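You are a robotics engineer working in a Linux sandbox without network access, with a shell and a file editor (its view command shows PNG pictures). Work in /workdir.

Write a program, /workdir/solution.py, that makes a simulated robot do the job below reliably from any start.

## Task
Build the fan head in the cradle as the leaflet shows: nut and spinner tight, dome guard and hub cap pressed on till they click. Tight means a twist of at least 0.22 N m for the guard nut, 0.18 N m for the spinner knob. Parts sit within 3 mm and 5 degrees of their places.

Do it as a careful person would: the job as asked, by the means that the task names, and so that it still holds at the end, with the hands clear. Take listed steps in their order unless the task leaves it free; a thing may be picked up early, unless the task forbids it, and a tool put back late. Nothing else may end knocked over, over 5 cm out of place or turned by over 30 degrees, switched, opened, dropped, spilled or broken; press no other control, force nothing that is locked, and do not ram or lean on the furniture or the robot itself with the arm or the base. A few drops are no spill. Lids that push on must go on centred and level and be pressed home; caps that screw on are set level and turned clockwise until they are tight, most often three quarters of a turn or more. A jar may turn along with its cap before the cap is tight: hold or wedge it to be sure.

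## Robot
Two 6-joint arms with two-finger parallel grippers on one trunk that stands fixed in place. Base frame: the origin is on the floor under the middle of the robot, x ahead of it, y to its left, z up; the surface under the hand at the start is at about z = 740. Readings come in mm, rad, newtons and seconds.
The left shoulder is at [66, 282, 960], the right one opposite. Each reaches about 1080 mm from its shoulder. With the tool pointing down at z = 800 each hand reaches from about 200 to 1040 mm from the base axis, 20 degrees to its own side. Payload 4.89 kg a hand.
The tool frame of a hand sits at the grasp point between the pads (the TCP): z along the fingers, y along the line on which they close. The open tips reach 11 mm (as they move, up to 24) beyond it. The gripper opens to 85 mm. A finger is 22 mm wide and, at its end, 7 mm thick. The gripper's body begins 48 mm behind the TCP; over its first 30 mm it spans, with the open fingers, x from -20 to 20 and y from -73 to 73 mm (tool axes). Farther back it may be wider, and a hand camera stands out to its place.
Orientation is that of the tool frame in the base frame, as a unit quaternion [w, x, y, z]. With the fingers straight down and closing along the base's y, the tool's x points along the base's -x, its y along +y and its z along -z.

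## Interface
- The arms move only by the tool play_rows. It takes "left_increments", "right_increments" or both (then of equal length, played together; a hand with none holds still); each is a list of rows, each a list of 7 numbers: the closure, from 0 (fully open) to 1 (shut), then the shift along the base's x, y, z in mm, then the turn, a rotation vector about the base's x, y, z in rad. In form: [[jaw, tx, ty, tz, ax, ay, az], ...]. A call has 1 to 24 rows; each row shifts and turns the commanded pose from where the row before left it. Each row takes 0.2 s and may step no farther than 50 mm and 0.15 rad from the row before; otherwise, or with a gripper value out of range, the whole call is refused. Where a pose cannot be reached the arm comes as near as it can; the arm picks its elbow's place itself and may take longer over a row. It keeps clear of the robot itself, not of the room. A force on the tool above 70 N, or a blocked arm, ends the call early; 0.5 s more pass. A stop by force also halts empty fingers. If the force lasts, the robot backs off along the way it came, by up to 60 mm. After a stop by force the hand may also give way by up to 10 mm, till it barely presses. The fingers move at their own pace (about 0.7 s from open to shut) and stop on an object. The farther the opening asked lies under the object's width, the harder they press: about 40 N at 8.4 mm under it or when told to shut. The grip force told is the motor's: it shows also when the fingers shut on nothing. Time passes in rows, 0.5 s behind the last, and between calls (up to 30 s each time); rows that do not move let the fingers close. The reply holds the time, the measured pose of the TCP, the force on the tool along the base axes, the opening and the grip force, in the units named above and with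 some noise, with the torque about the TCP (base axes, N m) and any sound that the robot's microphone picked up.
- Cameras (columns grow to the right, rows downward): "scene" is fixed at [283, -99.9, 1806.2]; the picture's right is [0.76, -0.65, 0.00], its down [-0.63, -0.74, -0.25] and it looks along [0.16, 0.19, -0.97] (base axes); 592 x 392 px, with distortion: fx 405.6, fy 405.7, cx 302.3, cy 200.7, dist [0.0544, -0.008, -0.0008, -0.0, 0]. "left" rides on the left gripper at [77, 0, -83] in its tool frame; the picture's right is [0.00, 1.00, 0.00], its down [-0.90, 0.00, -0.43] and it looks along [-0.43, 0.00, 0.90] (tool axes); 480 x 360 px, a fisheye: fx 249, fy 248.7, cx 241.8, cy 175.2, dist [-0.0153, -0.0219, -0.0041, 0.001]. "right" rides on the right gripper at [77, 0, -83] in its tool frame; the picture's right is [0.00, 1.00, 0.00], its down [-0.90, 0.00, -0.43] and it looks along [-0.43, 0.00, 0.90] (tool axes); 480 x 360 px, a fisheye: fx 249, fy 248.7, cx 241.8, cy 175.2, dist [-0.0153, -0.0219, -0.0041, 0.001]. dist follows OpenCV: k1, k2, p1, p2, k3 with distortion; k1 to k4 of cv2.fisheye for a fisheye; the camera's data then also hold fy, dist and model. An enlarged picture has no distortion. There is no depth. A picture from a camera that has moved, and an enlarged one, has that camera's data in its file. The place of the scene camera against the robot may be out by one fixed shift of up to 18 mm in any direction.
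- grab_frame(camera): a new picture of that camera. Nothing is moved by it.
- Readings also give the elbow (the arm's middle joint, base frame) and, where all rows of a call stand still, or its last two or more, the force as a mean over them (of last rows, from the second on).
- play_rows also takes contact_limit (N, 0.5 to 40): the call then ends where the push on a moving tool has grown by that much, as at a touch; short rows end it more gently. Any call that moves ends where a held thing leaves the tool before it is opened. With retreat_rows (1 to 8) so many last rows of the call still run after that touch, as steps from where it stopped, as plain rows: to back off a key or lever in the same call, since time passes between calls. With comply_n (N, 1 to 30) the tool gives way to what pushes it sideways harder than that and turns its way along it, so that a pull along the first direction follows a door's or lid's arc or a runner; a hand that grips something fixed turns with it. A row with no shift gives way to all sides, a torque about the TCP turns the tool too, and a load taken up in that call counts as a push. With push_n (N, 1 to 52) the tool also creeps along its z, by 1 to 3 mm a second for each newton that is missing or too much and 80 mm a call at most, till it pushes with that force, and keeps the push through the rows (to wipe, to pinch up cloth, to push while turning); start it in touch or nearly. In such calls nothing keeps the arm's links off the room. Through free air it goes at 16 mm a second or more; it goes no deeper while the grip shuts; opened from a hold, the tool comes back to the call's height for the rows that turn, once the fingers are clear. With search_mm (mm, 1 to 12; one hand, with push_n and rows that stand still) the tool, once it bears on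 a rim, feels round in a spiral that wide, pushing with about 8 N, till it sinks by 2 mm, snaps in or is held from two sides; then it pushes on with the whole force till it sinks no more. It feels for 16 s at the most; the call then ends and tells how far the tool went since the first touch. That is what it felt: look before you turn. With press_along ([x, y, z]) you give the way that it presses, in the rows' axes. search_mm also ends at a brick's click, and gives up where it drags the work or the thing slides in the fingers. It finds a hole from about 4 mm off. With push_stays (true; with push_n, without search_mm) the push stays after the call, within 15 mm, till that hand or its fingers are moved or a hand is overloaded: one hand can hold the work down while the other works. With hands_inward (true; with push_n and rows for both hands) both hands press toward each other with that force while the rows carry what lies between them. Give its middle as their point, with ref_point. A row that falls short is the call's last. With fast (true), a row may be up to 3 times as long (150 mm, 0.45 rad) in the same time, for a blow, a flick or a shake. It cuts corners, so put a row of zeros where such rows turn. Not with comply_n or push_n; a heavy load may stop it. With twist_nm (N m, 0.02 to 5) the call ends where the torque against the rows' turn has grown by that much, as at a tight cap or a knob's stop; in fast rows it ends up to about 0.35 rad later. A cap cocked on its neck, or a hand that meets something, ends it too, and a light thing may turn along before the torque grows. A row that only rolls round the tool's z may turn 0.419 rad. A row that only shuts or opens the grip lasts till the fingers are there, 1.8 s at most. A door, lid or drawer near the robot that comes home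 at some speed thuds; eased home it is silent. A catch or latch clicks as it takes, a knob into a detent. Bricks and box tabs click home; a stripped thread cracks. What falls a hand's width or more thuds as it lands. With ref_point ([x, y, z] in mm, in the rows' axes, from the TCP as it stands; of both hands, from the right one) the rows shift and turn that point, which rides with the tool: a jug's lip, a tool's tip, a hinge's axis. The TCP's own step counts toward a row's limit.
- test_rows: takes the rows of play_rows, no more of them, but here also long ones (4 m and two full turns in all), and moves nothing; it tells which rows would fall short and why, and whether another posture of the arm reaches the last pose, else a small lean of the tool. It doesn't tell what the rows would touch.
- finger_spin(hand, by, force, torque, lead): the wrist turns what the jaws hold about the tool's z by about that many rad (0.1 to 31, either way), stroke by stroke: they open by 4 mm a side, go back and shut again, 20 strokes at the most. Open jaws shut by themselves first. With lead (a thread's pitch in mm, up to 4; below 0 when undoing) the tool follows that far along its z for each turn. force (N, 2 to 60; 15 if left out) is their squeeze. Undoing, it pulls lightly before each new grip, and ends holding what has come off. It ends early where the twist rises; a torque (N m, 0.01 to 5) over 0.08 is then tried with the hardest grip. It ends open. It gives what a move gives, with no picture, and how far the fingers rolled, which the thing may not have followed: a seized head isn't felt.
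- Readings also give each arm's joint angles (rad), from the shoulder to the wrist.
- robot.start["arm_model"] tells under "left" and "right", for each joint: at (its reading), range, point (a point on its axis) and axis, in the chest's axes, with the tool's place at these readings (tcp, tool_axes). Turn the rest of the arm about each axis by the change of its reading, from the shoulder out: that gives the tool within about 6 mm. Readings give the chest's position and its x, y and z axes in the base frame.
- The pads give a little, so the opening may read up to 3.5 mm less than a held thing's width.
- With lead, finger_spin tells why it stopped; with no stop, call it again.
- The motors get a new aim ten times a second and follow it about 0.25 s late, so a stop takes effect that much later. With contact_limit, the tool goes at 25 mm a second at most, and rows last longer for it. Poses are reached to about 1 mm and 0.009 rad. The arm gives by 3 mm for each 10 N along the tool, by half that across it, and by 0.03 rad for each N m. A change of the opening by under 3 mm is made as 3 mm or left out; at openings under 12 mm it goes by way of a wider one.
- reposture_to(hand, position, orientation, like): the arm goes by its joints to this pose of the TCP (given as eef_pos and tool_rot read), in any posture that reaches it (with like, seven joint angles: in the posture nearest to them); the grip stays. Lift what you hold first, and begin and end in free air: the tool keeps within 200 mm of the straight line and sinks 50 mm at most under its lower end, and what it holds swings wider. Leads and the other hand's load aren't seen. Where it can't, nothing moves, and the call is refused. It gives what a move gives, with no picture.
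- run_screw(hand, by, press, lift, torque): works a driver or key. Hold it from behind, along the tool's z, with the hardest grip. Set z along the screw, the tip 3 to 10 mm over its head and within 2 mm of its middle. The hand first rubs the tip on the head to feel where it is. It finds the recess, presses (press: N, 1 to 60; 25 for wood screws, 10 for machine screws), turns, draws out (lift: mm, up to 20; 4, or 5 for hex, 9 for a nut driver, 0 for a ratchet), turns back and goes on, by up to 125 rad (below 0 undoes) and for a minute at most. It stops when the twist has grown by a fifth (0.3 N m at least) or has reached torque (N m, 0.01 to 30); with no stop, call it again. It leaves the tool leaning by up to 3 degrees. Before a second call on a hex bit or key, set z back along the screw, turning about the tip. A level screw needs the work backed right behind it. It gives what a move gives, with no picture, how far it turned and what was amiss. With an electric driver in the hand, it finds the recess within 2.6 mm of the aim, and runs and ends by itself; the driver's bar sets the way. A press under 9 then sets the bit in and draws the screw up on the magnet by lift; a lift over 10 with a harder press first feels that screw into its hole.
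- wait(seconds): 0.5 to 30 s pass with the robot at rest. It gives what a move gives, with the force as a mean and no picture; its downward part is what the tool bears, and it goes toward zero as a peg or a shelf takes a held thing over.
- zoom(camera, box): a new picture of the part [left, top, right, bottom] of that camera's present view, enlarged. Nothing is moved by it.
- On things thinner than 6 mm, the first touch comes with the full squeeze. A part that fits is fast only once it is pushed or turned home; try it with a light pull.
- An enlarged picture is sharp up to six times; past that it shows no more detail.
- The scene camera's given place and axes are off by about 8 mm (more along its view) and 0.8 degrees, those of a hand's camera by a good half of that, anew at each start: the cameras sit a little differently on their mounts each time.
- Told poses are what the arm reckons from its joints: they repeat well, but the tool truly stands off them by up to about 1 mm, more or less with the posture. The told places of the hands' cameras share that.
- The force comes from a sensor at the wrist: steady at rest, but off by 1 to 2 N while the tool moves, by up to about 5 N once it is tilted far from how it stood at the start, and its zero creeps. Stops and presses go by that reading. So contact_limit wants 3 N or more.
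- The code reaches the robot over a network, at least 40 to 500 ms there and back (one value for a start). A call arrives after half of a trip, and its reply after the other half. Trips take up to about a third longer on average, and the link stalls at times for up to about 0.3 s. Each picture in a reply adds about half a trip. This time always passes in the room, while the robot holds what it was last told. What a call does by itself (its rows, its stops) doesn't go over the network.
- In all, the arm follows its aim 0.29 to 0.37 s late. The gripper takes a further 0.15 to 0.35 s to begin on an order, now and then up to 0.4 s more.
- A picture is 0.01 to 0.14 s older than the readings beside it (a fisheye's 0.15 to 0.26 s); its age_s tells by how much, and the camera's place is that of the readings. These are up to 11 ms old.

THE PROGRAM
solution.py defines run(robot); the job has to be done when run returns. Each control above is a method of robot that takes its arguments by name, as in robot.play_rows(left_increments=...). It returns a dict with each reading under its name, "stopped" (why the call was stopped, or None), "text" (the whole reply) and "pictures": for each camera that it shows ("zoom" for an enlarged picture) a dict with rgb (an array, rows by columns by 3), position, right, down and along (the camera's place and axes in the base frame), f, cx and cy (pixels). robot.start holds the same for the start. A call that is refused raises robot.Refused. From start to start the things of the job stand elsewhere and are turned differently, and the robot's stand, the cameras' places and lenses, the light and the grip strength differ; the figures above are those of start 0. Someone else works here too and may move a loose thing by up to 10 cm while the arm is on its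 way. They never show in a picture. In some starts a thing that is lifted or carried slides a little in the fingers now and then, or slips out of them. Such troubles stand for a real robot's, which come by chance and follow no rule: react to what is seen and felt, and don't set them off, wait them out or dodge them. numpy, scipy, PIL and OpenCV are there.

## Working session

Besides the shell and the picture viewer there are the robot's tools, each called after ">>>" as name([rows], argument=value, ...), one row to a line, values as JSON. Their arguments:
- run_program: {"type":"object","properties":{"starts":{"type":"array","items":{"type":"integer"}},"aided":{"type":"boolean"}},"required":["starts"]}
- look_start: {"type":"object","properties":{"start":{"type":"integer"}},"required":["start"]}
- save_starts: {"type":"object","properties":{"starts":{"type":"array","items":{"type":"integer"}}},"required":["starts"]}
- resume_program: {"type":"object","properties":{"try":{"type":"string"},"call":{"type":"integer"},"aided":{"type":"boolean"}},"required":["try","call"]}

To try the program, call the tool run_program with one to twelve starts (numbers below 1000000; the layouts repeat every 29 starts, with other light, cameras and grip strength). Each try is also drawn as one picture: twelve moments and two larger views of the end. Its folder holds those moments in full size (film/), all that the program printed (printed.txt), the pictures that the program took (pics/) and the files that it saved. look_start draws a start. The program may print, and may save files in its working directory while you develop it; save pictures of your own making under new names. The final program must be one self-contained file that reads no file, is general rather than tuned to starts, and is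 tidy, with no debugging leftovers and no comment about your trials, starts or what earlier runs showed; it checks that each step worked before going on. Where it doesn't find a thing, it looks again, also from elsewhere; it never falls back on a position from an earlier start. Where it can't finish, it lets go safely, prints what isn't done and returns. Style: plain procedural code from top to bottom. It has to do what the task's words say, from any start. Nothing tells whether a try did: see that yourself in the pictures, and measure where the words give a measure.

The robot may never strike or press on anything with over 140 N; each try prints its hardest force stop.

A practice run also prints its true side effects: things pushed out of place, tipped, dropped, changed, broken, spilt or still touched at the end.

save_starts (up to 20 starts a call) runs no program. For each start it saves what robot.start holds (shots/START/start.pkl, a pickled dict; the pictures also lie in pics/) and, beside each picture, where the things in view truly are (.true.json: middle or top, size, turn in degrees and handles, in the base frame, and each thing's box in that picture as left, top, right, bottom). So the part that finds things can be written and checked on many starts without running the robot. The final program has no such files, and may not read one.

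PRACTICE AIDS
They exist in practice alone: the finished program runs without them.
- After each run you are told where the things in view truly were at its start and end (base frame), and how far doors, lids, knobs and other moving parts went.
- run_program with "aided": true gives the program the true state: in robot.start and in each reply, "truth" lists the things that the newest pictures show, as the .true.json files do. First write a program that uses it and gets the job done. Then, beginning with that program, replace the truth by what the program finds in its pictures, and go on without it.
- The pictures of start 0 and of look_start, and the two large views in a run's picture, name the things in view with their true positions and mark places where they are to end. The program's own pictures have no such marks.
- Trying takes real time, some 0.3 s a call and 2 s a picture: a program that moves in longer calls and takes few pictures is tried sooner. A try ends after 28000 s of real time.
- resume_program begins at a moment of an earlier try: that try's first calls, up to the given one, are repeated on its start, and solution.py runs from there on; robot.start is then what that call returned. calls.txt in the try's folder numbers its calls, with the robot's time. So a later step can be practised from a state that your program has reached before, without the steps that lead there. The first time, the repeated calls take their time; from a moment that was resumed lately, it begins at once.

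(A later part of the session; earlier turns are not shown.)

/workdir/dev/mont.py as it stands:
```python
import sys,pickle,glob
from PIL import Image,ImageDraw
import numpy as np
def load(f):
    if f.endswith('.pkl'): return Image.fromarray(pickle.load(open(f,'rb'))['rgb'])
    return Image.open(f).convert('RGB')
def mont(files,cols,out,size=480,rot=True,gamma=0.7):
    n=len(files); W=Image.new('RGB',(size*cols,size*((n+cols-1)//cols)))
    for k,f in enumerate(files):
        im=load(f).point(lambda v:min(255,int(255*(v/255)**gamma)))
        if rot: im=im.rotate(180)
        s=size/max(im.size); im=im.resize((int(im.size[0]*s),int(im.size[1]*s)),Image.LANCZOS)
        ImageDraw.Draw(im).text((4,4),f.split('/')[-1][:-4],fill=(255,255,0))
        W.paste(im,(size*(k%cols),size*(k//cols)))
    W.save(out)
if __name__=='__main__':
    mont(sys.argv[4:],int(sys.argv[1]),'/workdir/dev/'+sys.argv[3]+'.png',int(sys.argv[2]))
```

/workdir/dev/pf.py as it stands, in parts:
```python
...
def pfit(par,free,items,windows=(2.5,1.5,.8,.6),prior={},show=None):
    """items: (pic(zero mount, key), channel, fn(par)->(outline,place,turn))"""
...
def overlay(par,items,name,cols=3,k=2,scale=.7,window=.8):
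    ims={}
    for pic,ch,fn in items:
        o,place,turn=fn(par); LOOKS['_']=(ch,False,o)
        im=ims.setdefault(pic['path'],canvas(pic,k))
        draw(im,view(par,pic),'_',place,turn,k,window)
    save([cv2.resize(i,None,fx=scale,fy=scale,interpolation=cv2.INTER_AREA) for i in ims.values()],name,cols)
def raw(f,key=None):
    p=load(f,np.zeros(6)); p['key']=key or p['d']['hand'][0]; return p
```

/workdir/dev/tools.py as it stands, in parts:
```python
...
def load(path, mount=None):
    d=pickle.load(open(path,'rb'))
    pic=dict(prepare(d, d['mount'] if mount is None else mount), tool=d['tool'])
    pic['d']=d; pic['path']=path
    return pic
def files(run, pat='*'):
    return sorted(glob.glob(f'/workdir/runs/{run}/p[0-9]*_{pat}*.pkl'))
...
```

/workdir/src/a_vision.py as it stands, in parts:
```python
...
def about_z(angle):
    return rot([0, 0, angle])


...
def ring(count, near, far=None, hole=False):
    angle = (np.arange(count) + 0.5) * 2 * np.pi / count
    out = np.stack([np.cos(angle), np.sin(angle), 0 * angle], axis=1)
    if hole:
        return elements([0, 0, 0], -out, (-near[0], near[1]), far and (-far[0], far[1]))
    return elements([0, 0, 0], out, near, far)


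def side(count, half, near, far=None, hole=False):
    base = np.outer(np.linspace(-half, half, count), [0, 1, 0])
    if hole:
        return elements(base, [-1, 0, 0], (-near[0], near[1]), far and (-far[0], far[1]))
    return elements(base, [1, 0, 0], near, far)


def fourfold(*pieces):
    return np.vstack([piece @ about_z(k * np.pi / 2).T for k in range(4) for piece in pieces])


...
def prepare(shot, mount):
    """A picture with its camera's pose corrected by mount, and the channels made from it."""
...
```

View /workdir/dev/m1.png

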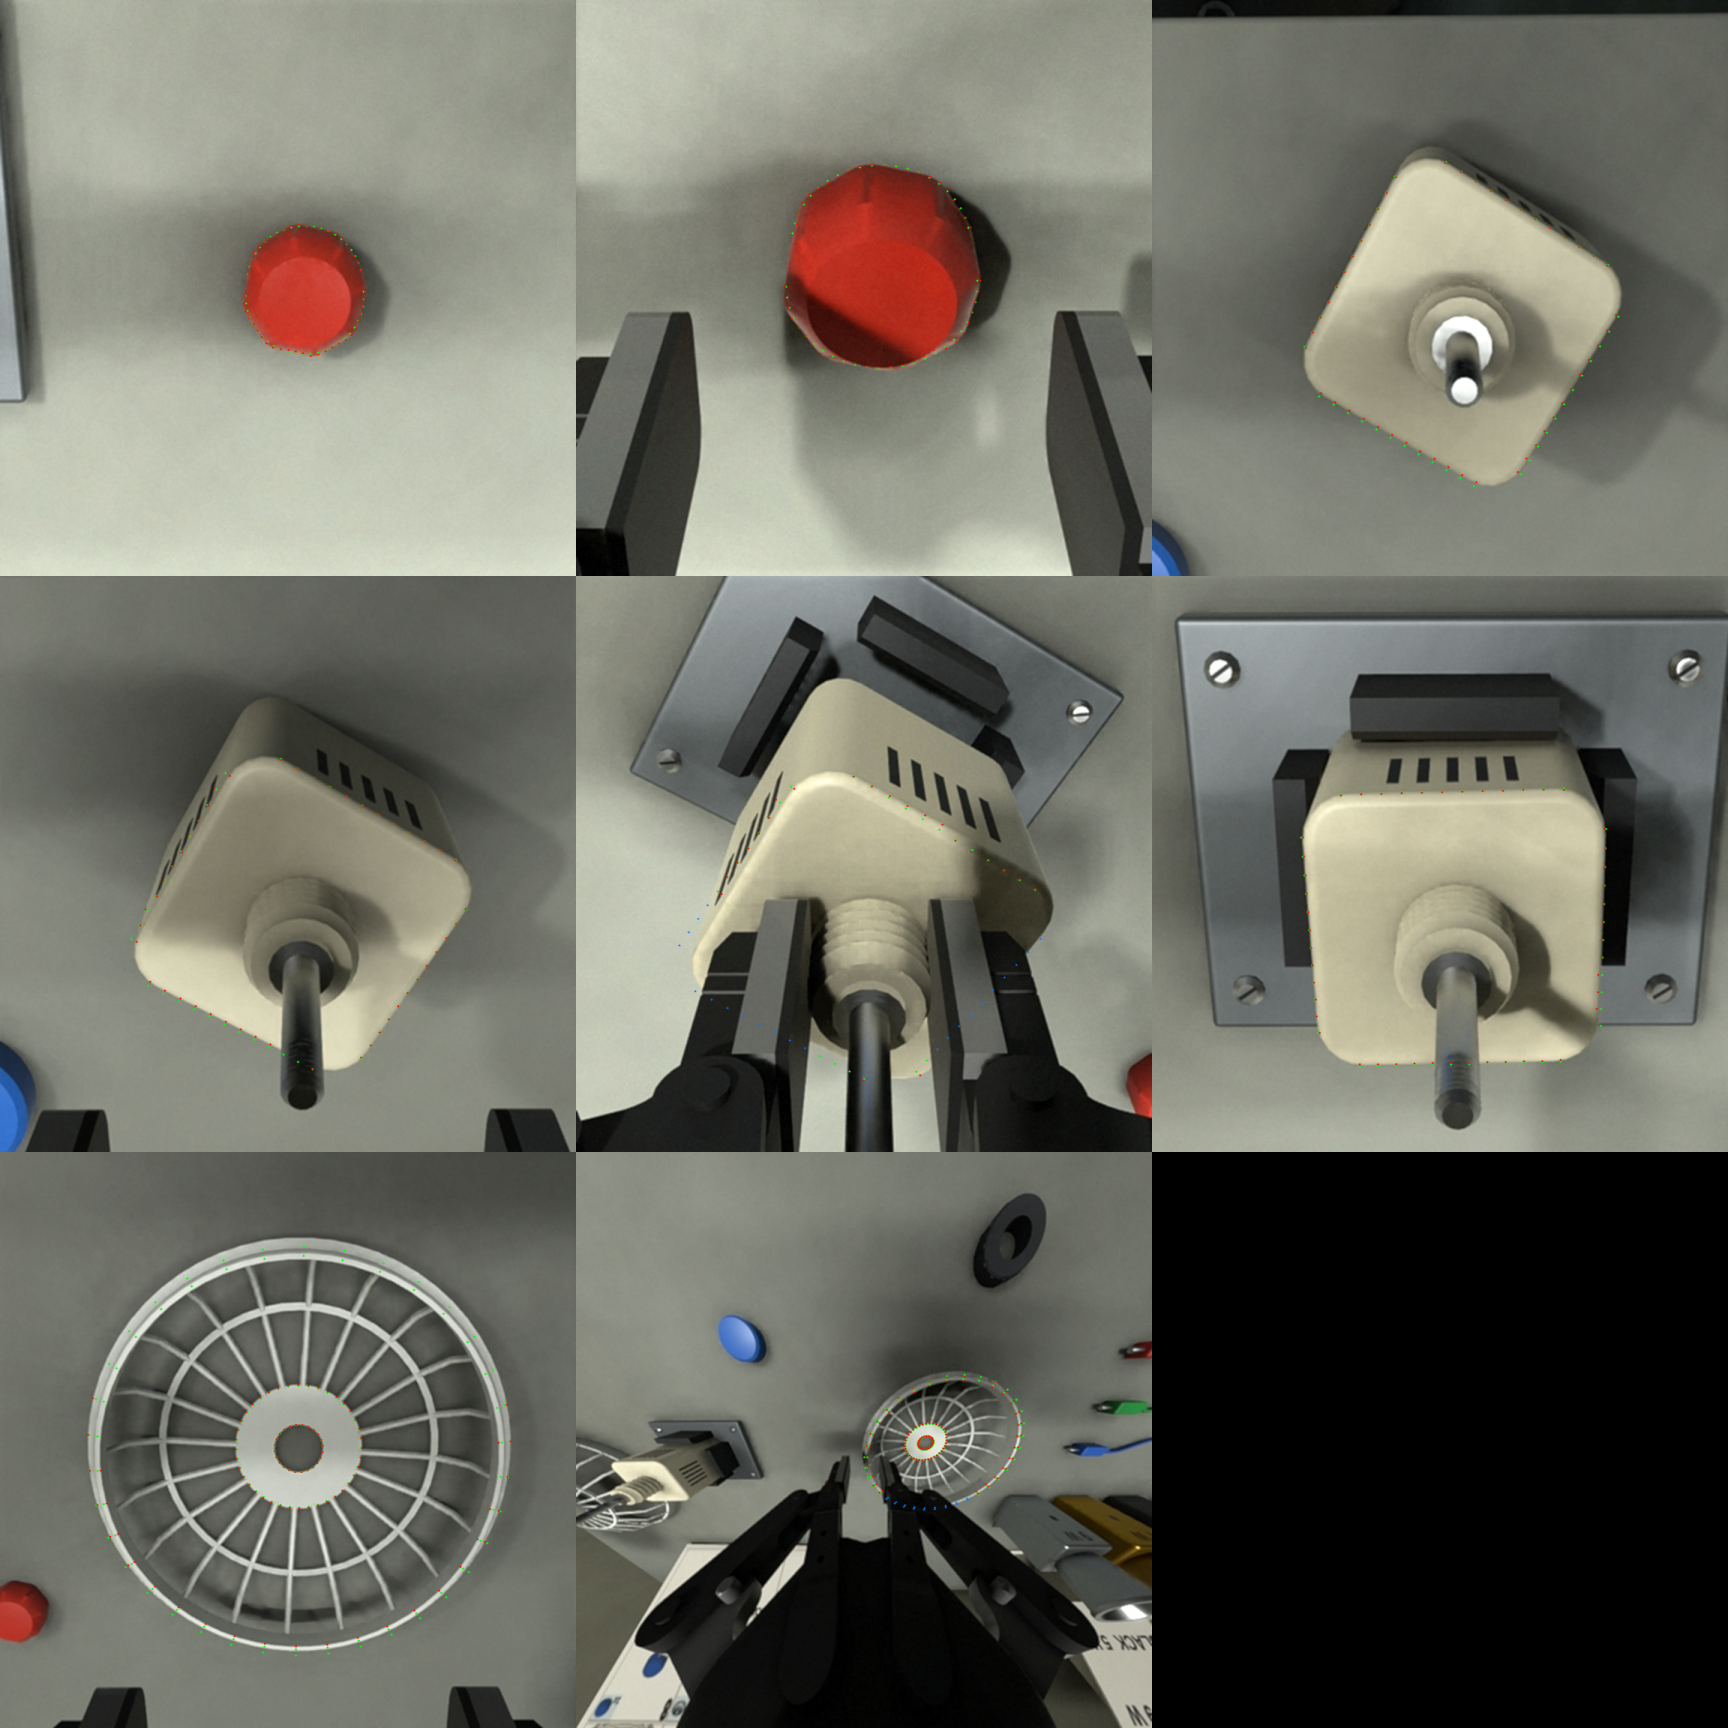

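```bash
cd /workdir; cat runs/004_start0/solution.py | tail -32; tail -32 runs/006_start0/solution.py; python3 dev/mont.py 4 480 m1 runs/006_start0/*.pkl
```

```text
def shot(h,name,box):
    z=S['robot'].zoom(camera=h,box=[int(b) for b in box])
    P=z['pictures']['zoom']
    P['tool']=pose(h) if h!='scene' else None
    pickle.dump(P,open(name+'.pkl','wb'))
    return P
def cbox(mag,cx=242,cy=175):
    w=240/mag
    return [cx-w,cy-w,cx+w,cy+w]
def truth(r):
    return {t['name']:t for t in (r['truth'] if isinstance(r['truth'],list) else r['truth']['things'])}
def run(robot):
    S['robot']=robot; S['r']=robot.start
    print(robot.start['truth'])
    T=truth(robot.start)
    go('right',[600,-350,1050],DOWN)
    h='left'
    for n,mag in [('bowl guard',1.6),('guard nut',5),('fan motor',3),('spinner knob',6),('hub cap',5),('cradle',2.5),('dome guard',1.6),('fan impeller',2)]:
        if n=='dome guard':
            go('left',[500,400,1050],DOWN); h='right'
        c=T[n]['centre'] if n in T else [478,-15,755]
        for k,(az,el) in enumerate([(0,0.0),(0,0.8),(-1.2 if h=='left' else 1.2,0.9)]):
            d=270 if k else 250
            p,R=view_pose(c,d,az,el)
            if n in('fan motor','guard nut','fan impeller','hub cap') and k==1:
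                p,R=view_pose(c,d,-0.6 if h=='left' else 0.6,el)
            p0,_=pose(h)
            go(h,[p0[0],p0[1],max(p0[2],940)])
            go(h,[p[0],p[1],max(p[2],940)],R)
            go(h,p,R)
            brief(h,n)
            shot(h,n.replace(' ','_')+f'_{k}',cbox(mag))
    return [cx-w,cy-w,cx+w,cy+w]
def truth(r):
    return {t['name']:t for t in (r['truth'] if isinstance(r['truth'],list) else r['truth']['things'])}
def run(robot):
    S['robot']=robot; S['r']=robot.start
    T=truth(robot.start)
    go('right',[600,-450,1050],DOWN)
    def look(h,name,c,d,az,el,mags):
        p,R=view_pose(c,d,az,el)
        p0,_=pose(h)
        go(h,[p0[0],p0[1],max(p0[2],960)])
        go(h,[p[0],p[1],max(p[2],960)],R)
        go(h,p,R)
        go(h,p,R)
        brief(h,name)
        for m in mags: shot(h,f'{name}_{m}',cbox(m))
    h='left'
    look(h,'bowl_top',[477,260,760],230,0,0.0,[2.4])
    look(h,'bowl_rim_top',[477,340,779],160,0,0.0,[6])
    look(h,'bowl_rim_side',[477,180,765],200,0,1.3,[6,2])
    look(h,'bowl_hub',[477,260,742],200,0,0.5,[6])
    look(h,'motor_side',[297,148,800],280,-1.6,1.3,[4])
    look(h,'motor_boss',[297,148,825],200,-1.6,1.3,[6])
    look(h,'cradle_top',[478,-15,750],200,0,0.0,[3.5])
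    look(h,'cradle_side',[478,-15,755],230,0,1.25,[4])
    go('left',[500,450,1050],DOWN); h='right'
    look(h,'dome_top',[551,-219,770],230,0,0.0,[2.4])
    look(h,'dome_rim_side',[551,-295,755],200,0,1.3,[6])
    look(h,'dome_side',[551,-219,770],260,0.0,1.35,[2.6])
    look(h,'dome_hub',[551,-219,790],180,0,1.35,[6])
    look(h,'imp_top',[311,-207,760],220,0,0.0,[3])
    look(h,'imp_side',[311,-207,755],240,1.7,1.3,[3.4])
```

View /workdir/dev/m1.png

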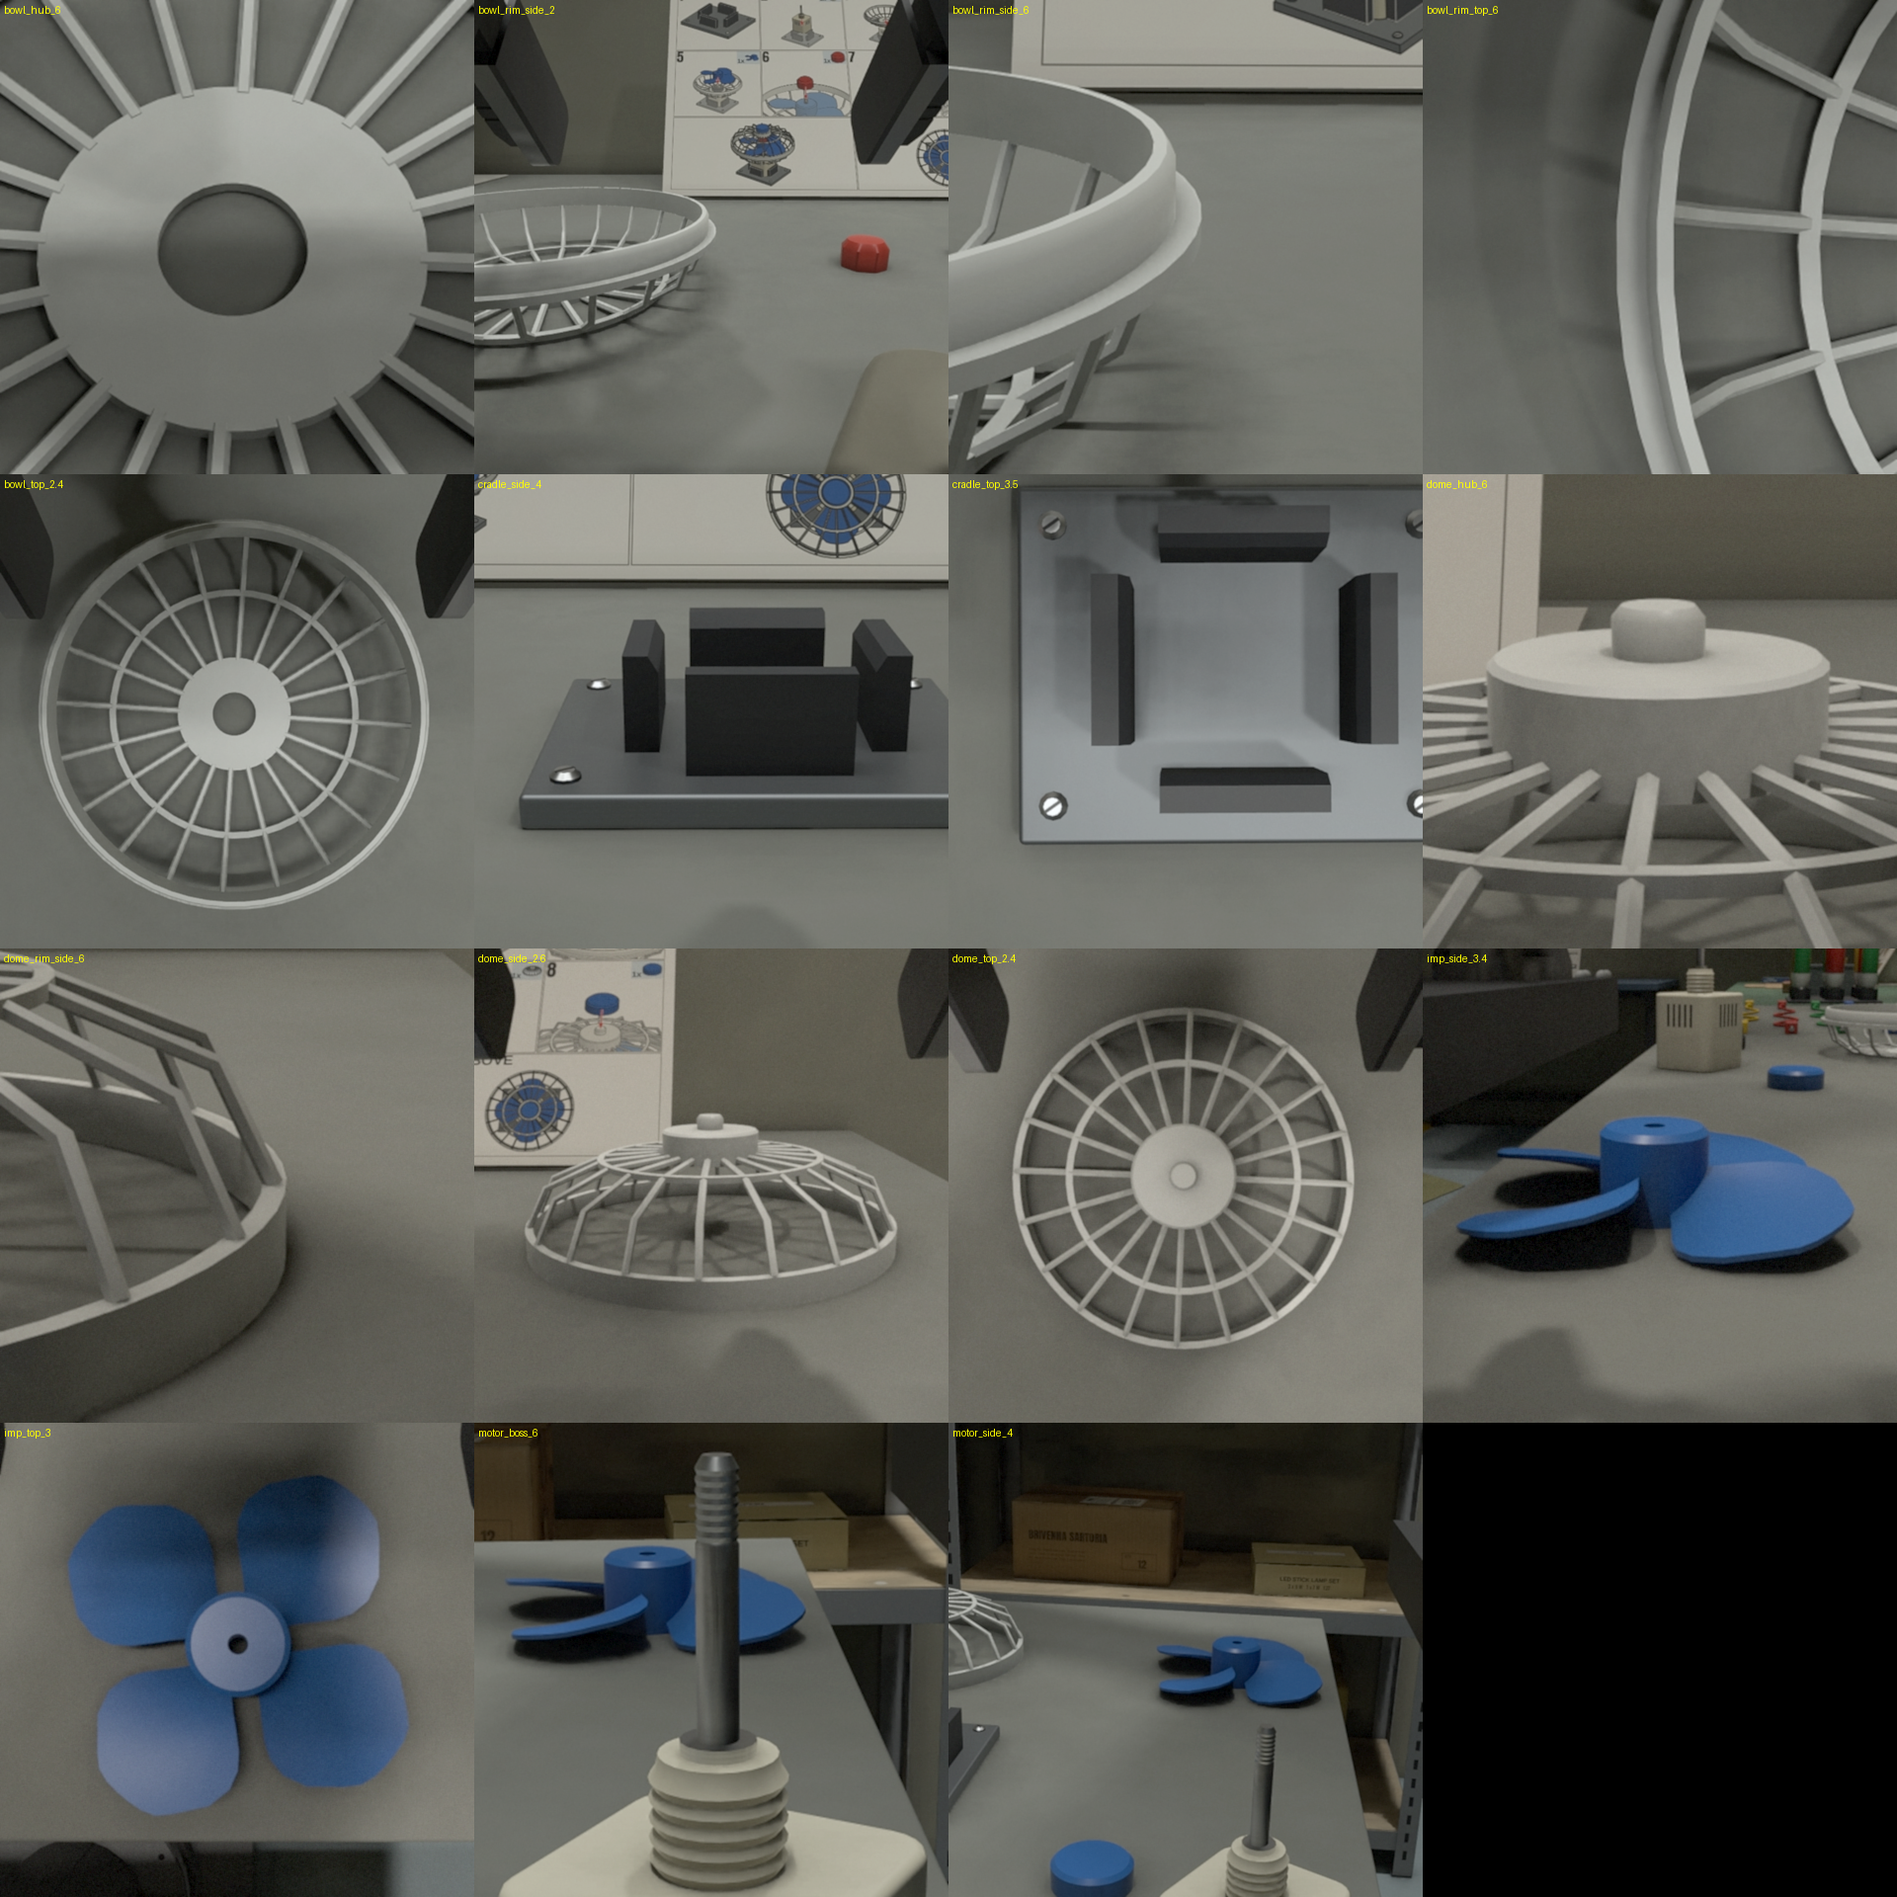

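```bash
cd /workdir; cat >> dev/pf.py <<'E'
def old(run,name,key,opening=85):
    f=f'/workdir/runs/{run:03d}_start0/{name}.pkl'
    d=pickle.load(open(f,'rb'))
    p=dict(prepare(d,np.zeros(6)),tool=(d['tool'][0],d['tool'][1],opening)); p['d']=d; p['path']=f; p['key']=key
    return p
M0={}
for h,m in (('l',[0.1,0.8,-2.8,-0.7,-4,2.7]),('r',[-1.1,-5.4,-6,-0.5,1.7,-0.6])):
    M0.update({h+a:v for a,v in zip('xyzabc',m)})
def jitter(par,items,s=.4):
    pr={it[0]['path']+a:(0,s) for it in items for a in 'xyz'}
    par.update({k:0 for k in pr}); return pr
E
cat > dev/v4.py <<'E'
exec(open('/workdir/dev/pf.py').read())
fs=files('024_start0')
def bowl(p):
    return np.vstack([ring(60,(p['hr'],0),(p['hr'],p['hz'])),ring(30,(p['ir'],0),(p['ir'],p['hz']),hole=True),
        ring(80,(p['mo'],p['m0']),(p['mo'],p['m1'])),ring(80,(p['mi'],p['m0']),(p['mi'],p['m1']),hole=True),
        ring(90,(p['fr'],p['fz']),(p['lo'],p['lz_'])),ring(90,(p['li'],p['lb_']),(p['li'],p['lt']),hole=True)]),np.array([p['X'],p['Y'],740]),np.eye(3)
par=dict(hr=26.8,hz=2.2,ir=10.3,mo=57,mi=54.6,m0=3,m1=5,fr=83.3,fz=28,lo=80.5,lz_=37,li=77.5,lb_=27,lt=39,X=476.3,Y=259.5)
free=list(par); par.update(M0)
pics=[old(4,f'bowl_guard_{k}','l') for k in range(3)]+[old(6,n,'l') for n in ('bowl_top_2.4','bowl_hub_6','bowl_rim_top_6')]+[raw(fs[26]),raw(fs[18]),raw(fs[17])]
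items=[(p,'light',bowl) for p in pics]
par=pfit(par,free,items,(2.5,1.5,1))
pr=jitter(par,items)
par=pfit(par,free+list(pr),items,(1,.8,.6),pr)
overlay(par,items,'m1',3,2,.65)
E
python3 dev/v4.py
```

```text
median |res| [0.37 0.21 0.32 0.14 0.35 0.19 0.09 0.29 0.16]
{'hr': 27.0, 'hz': 1.84, 'ir': 10.4, 'mo': 59.56, 'mi': 56.55, 'm0': 2.1, 'm1': 3.05, 'fr': 83.77, 'fz': 28.38, 'lo': 78.74, 'lz_': 38.47, 'li': 77.05, 'lb_': 26.18, 'lt': 37.94, 'X': 475.6, 'Y': 259.18}
median |res| [0.06 0.09 0.11 0.06 0.04 0.06 0.06 0.22 0.12]
{'hr': 27.23, 'hz': 0.19, 'ir': 10.27, 'mo': 59.76, 'mi': 56.79, 'm0': 0.78, 'm1': 1.96, 'fr': 84.14, 'fz': 27.13, 'lo': 78.86, 'lz_': 37.71, 'li': 77.35, 'lb_': 24.36, 'lt': 36.6, 'X': 475.86, 'Y': 259.16}
```

View /workdir/dev/m1.png

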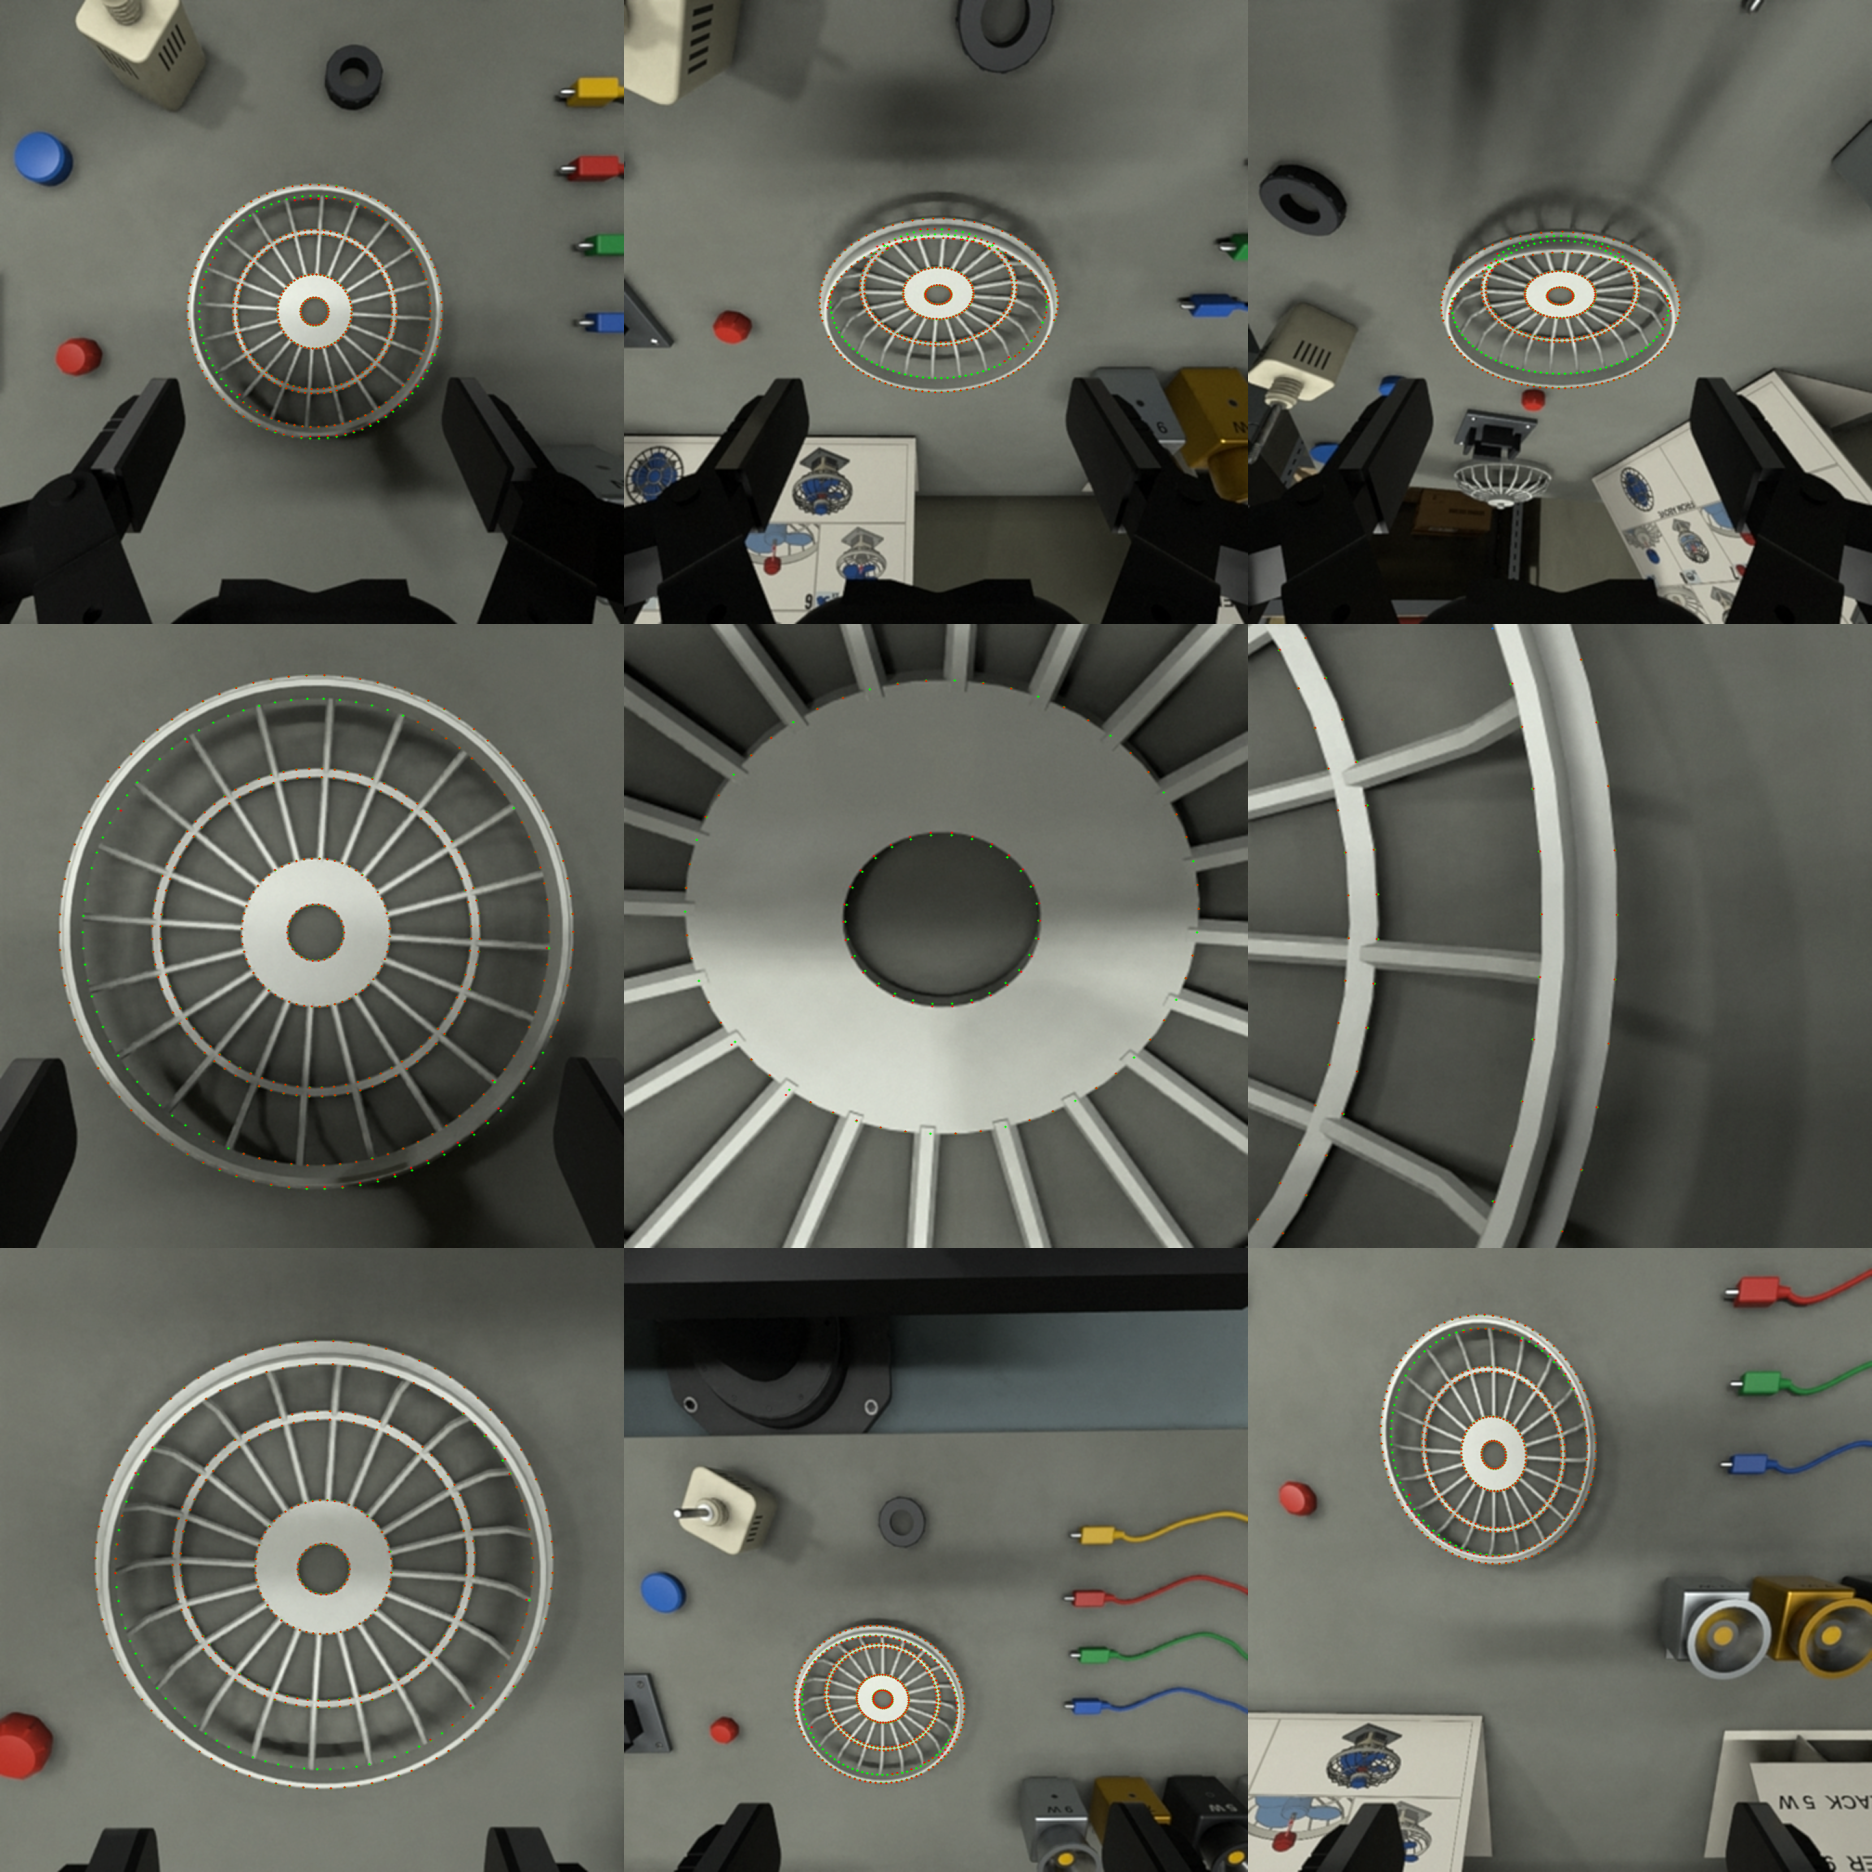

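```bash
cd /workdir; cat > dev/v4.py <<'E'
exec(open('/workdir/dev/pf.py').read())
fs=files('024_start0')
def bowl(p):
    return np.vstack([ring(60,(p['hr'],p['hz'])),ring(30,(p['ir'],p['hz']),hole=True),
        ring(80,(p['mo'],p['m1'])),ring(80,(p['mi'],p['m1']),hole=True),
        ring(90,(p['fr'],p['fz']),(p['lo'],p['lt'])),ring(90,(p['li'],p['lt']),hole=True)]),np.array([p['X'],p['Y'],740]),np.eye(3)
par=dict(hr=27,hz=2.2,ir=10.3,mo=59.5,mi=56.5,m1=3,fr=83.5,fz=28,lo=78.8,li=77,lt=38.5,X=475.8,Y=259.3)
free=list(par); par.update(M0)
pics=[old(4,f'bowl_guard_{k}','l') for k in range(3)]+[old(6,n,'l') for n in ('bowl_top_2.4','bowl_hub_6','bowl_rim_top_6')]+[raw(fs[26]),raw(fs[18]),raw(fs[17])]
items=[(p,'light',bowl) for p in pics]
par=pfit(par,free,items,(2.5,1.5,1))
pr=jitter(par,items,.25)
par=pfit(par,free+list(pr),items,(1,.8,.6),pr)
print(np.array([par[k] for k in pr]).reshape(-1,3).T)

def dome(p):
    return np.vstack([ring(60,(p['hr'],p['hz'])),ring(20,(p['sr'],p['sz'])),
        ring(80,(p['mo'],p['m1'])),ring(80,(p['mi'],p['m1']),hole=True),
        ring(90,(p['lo'],p['lt'])),ring(90,(p['li'],p['lt']),hole=True)]),np.array([p['X'],p['Y'],740]),np.eye(3)
par=dict(hr=21,hz=50,sr=5.5,sz=57,mo=51.5,mi=48.5,m1=39,lo=84.7,li=81.7,lt=10,X=551,Y=-219.5)
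free=list(par); par.update(M0)
pics=[old(4,f'dome_guard_{k}','r') for k in range(3)]+[old(6,n,'r') for n in ('dome_top_2.4','dome_side_2.6')]+[raw(fs[13])]
items=[(p,'light',dome) for p in pics]
par=pfit(par,free,items,(3,2.5,1.5,1))
pr=jitter(par,items,.25)
par=pfit(par,free+list(pr),items,(1,.8,.6),pr)
print(np.array([par[k] for k in pr]).reshape(-1,3).T)
overlay(par,items,'m1',3,2,.65)
E
python3 dev/v4.py
```

```text
median |res| [0.43 0.21 0.24 0.19 0.3  0.24 0.12 0.24 0.13]
{'hr': 27.12, 'hz': 1.51, 'ir': 10.22, 'mo': 59.62, 'mi': 56.39, 'm1': 2.8, 'fr': 83.76, 'fz': 28.41, 'lo': 79.71, 'li': 76.79, 'lt': 37.53, 'X': 475.55, 'Y': 259.19}
median |res| [0.05 0.16 0.17 0.07 0.02 0.13 0.09 0.21 0.09]
{'hr': 27.08, 'hz': 1.94, 'ir': 10.19, 'mo': 59.52, 'mi': 56.33, 'm1': 2.89, 'fr': 83.64, 'fz': 28.57, 'lo': 80.1, 'li': 76.73, 'lt': 37.77, 'X': 475.45, 'Y': 259.28}
[[-0.7  -0.07  0.16 -0.12  0.29 -0.48  0.14  0.08 -0.1 ]
 [ 0.01 -0.   -0.01 -0.08 -0.35 -0.19  0.07  0.28  0.13]
 [-0.14  0.69  0.   -0.95 -0.2   0.07 -0.75  0.57  0.19]]
median |res| [0.24 0.27 1.04 0.13 0.3  0.23]
{'hr': 21.74, 'hz': 49.93, 'sr': 4.38, 'sz': 56.69, 'mo': 51.39, 'mi': 48.11, 'm1': 39.12, 'lo': 83.72, 'li': 80.02, 'lt': 11.03, 'X': 550.12, 'Y': -219.69}
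median |res| [0.09 0.17 0.21 0.16 0.2  0.16]
{'hr': 21.77, 'hz': 49.8, 'sr': 4.52, 'sz': 56.51, 'mo': 51.47, 'mi': 48.06, 'm1': 39.18, 'lo': 83.81, 'li': 80.04, 'lt': 10.98, 'X': 550.2, 'Y': -219.62}
[[ 0.03 -0.31 -0.59  0.06  0.02  0.06]
 [-0.27 -0.04  0.47  0.08 -0.16  0.33]
 [ 1.03  0.81  1.26  0.11 -0.21 -0.2 ]]
```

View /workdir/dev/m1.png

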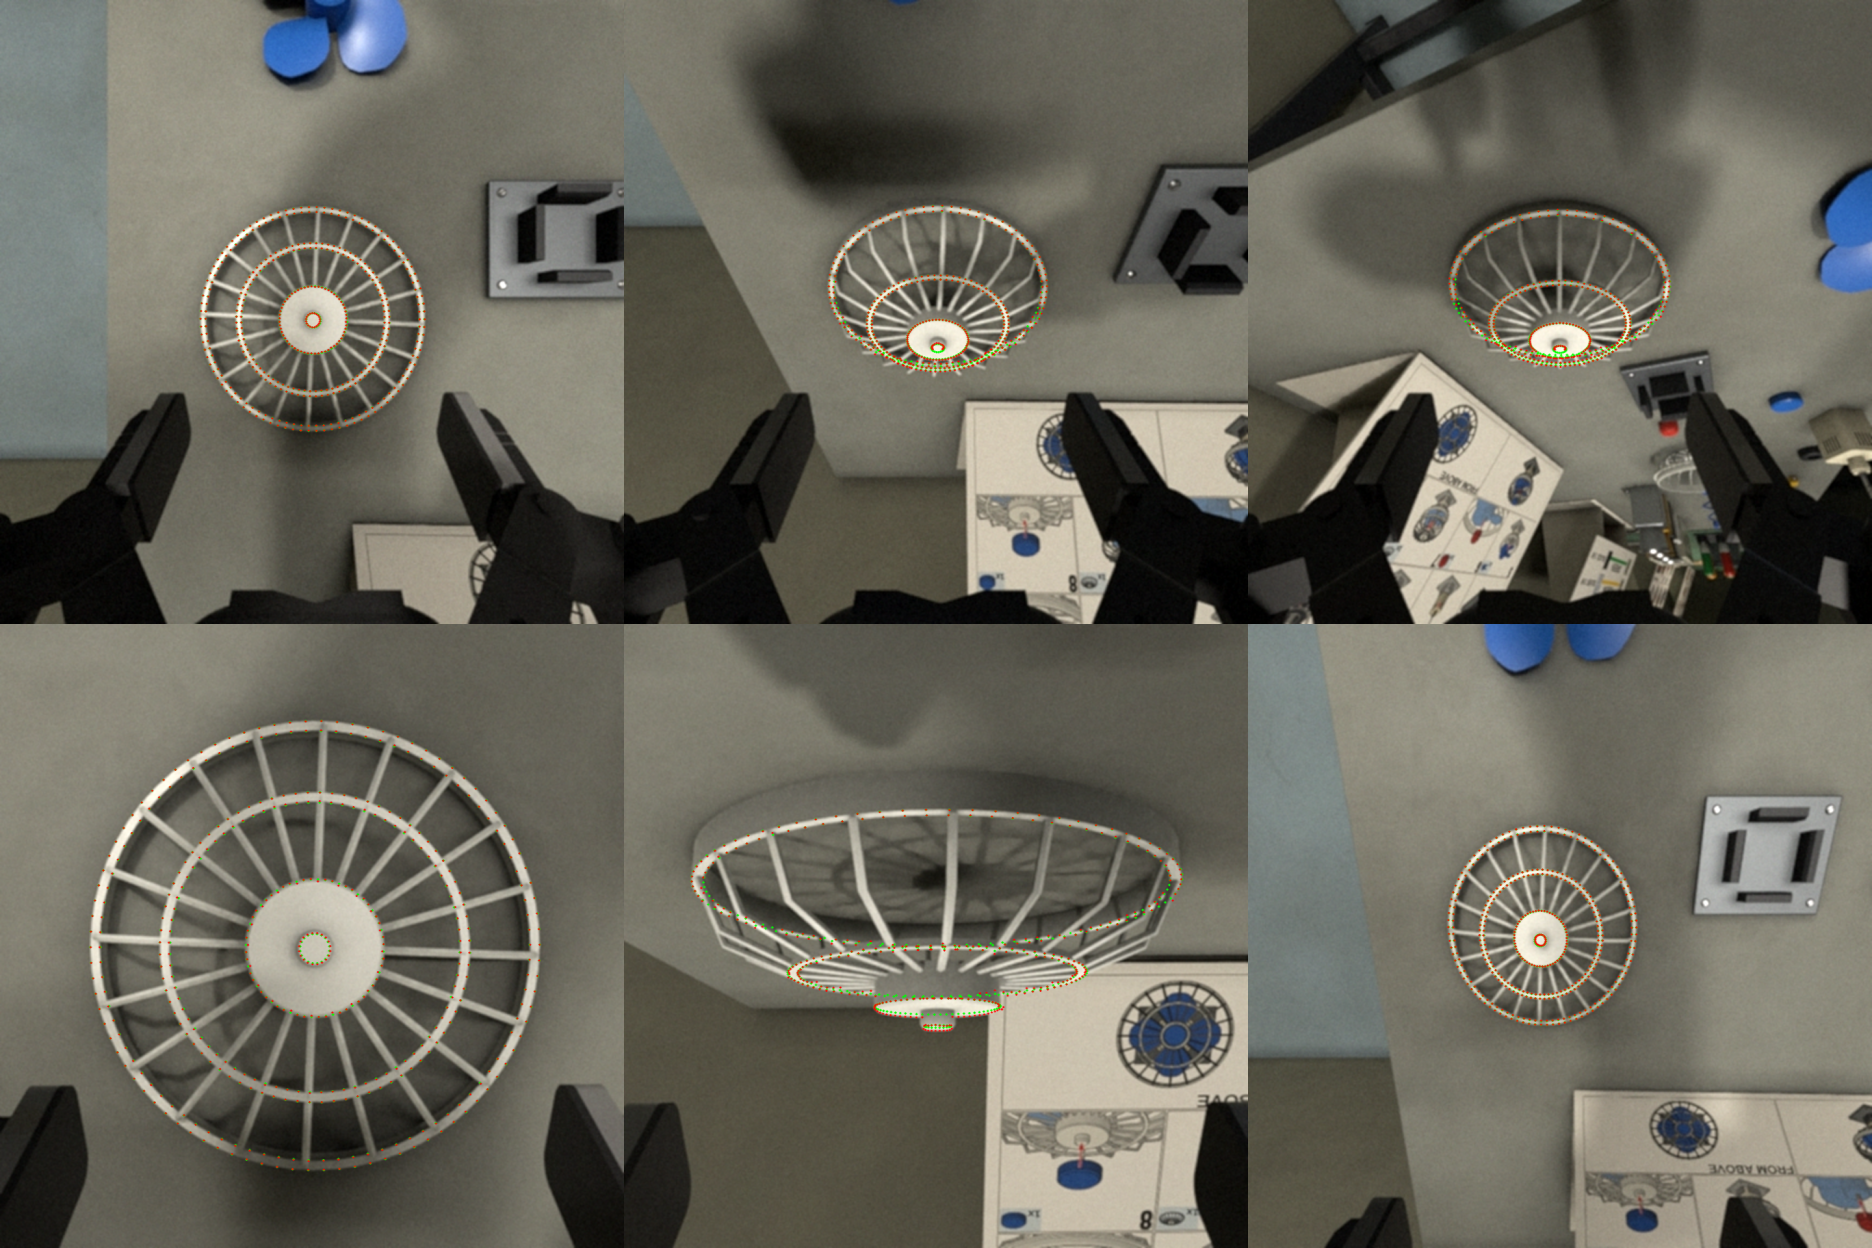

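```bash
cd /workdir; cat > dev/v5.py <<'E'
exec(open('/workdir/dev/pf.py').read())
fs=files('024_start0')
def go(fn,par,pics,ch,name=None,fixed={}):
    free=list(par); par=dict(par,**M0,**fixed)
    items=[(p,ch,fn) for p in pics]
    par=pfit(par,free,items,(3,2.5,1.5,1))
    pr=jitter(par,items,.25)
    par=pfit(par,free+list(pr),items,(1,.8,.6),pr)
    print(np.array([par[k] for k in pr]).reshape(-1,3).T)
    return par,items
at=lambda p:(np.array([p['X'],p['Y'],740]),about_z(np.radians(p.get('W',0))))
print('motor')
par,items=go(lambda p:(fourfold(side(14,17,(p['h'],p['z']))),*at(p)),dict(h=24.7,z=54,X=296.5,Y=148,W=59.6),[old(4,f'fan_motor_{k}','l') for k in range(3)]+[raw(fs[21]),raw(fs[22])],'light')
overlay(par,items,'m1',3,2,.65)
print('nut')
par,items=go(lambda p:(np.vstack([ring(60,(p['r0'],0),(p['r1'],p['z1'])),ring(30,(p['ri'],0),(p['ri'],p['z2']),hole=True)]),*at(p)),dict(r0=19.8,r1=19.6,z1=12,ri=10.2,z2=12.5,X=307.5,Y=287.6),[old(4,f'guard_nut_{k}','l') for k in range(3)],'dark')
p2,i2=par,items
print('cap')
par,items=go(lambda p:(np.vstack([ring(60,(p['r0'],0),(p['r0'],p['z1']))]),*at(p)),dict(r0=18,z1=10,X=365,Y=62),[old(4,f'hub_cap_{k}','l') for k in range(3)],'blue')
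print('spinner')
par,items=go(lambda p:(np.vstack([ring(60,(p['r0'],0),(p['r0'],p['z1']))]),*at(p)),dict(r0=13,z1=12,X=508.5,Y=89),[old(4,f'spinner_knob_{k}','l') for k in range(3)]+[raw(fs[19]),raw(fs[20])],'red')
overlay(p2,i2,'m2',3,2,.65)
E
python3 dev/v5.py; python3 dev/mont.py 4 480 m3 runs/010_start0/nut_{held,over,down}.pkl runs/012_start0/guard_nut_held.pkl runs/016_start0/{fan_impeller_held,imp_over,imp_down}.pkl runs/017_start0/{spinner_knob_held,sp_over}.pkl runs/020_start0/dome_{guard_held,held_wide,down}.pkl runs/021_start0/{hub_cap_held,cap_down,cap_on}.pkl runs/009_start0/bowl_over.pkl
```

```text
motor
median |res| [0.29 0.14 0.87 0.07 0.39]
{'h': 24.88, 'z': 52.74, 'X': 296.33, 'Y': 148.05, 'W': 59.39}
median |res| [0.02 0.03 0.05 0.07 0.03]
{'h': 24.86, 'z': 52.16, 'X': 296.48, 'Y': 148.03, 'W': 59.48}
[[-0.24 -0.26  1.01  0.06  0.17]
 [ 0.09  0.54 -0.05 -0.01 -0.36]
 [-0.49  0.3  -1.49  0.05 -0.04]]
nut
median |res| [0.48 0.1  0.34]
{'r0': 20.66, 'r1': 20.21, 'z1': 10.64, 'ri': 10.13, 'z2': 11.11, 'X': 307.12, 'Y': 287.14}
median |res| [0.02 0.07 0.05]
{'r0': 20.57, 'r1': 20.01, 'z1': 11.13, 'ri': 10.3, 'z2': 11.73, 'X': 307.13, 'Y': 287.19}
[[-0.48  0.01  0.63]
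 [-0.58 -0.04  0.19]
 [ 0.09 -0.05 -0.01]]
cap
median |res| [0.06 0.24 0.49]
{'r0': 18.11, 'z1': 8.28, 'X': 365.15, 'Y': 62.36}
median |res| [0.01 0.04 0.06]
{'r0': 17.93, 'z1': 10.22, 'X': 364.59, 'Y': 62.4}
[[-0.64  0.01  0.05]
 [ 0.03 -0.02 -0.01]
 [-0.04  1.43  0.43]]
spinner
median |res| [0.47 0.47 0.38 0.25 0.23]
{'r0': 13.41, 'z1': 10.47, 'X': 508.05, 'Y': 89.27}
median |res| [0.23 0.19 0.18 0.21 0.19]
{'r0': 13.08, 'z1': 12.35, 'X': 507.75, 'Y': 89.19}
[[-1.01  0.94  0.06 -0.07  0.01]
 [-0.09  0.12 -1.54  0.12 -0.09]
 [-0.02 -0.03  0.06  0.03  1.28]]
```

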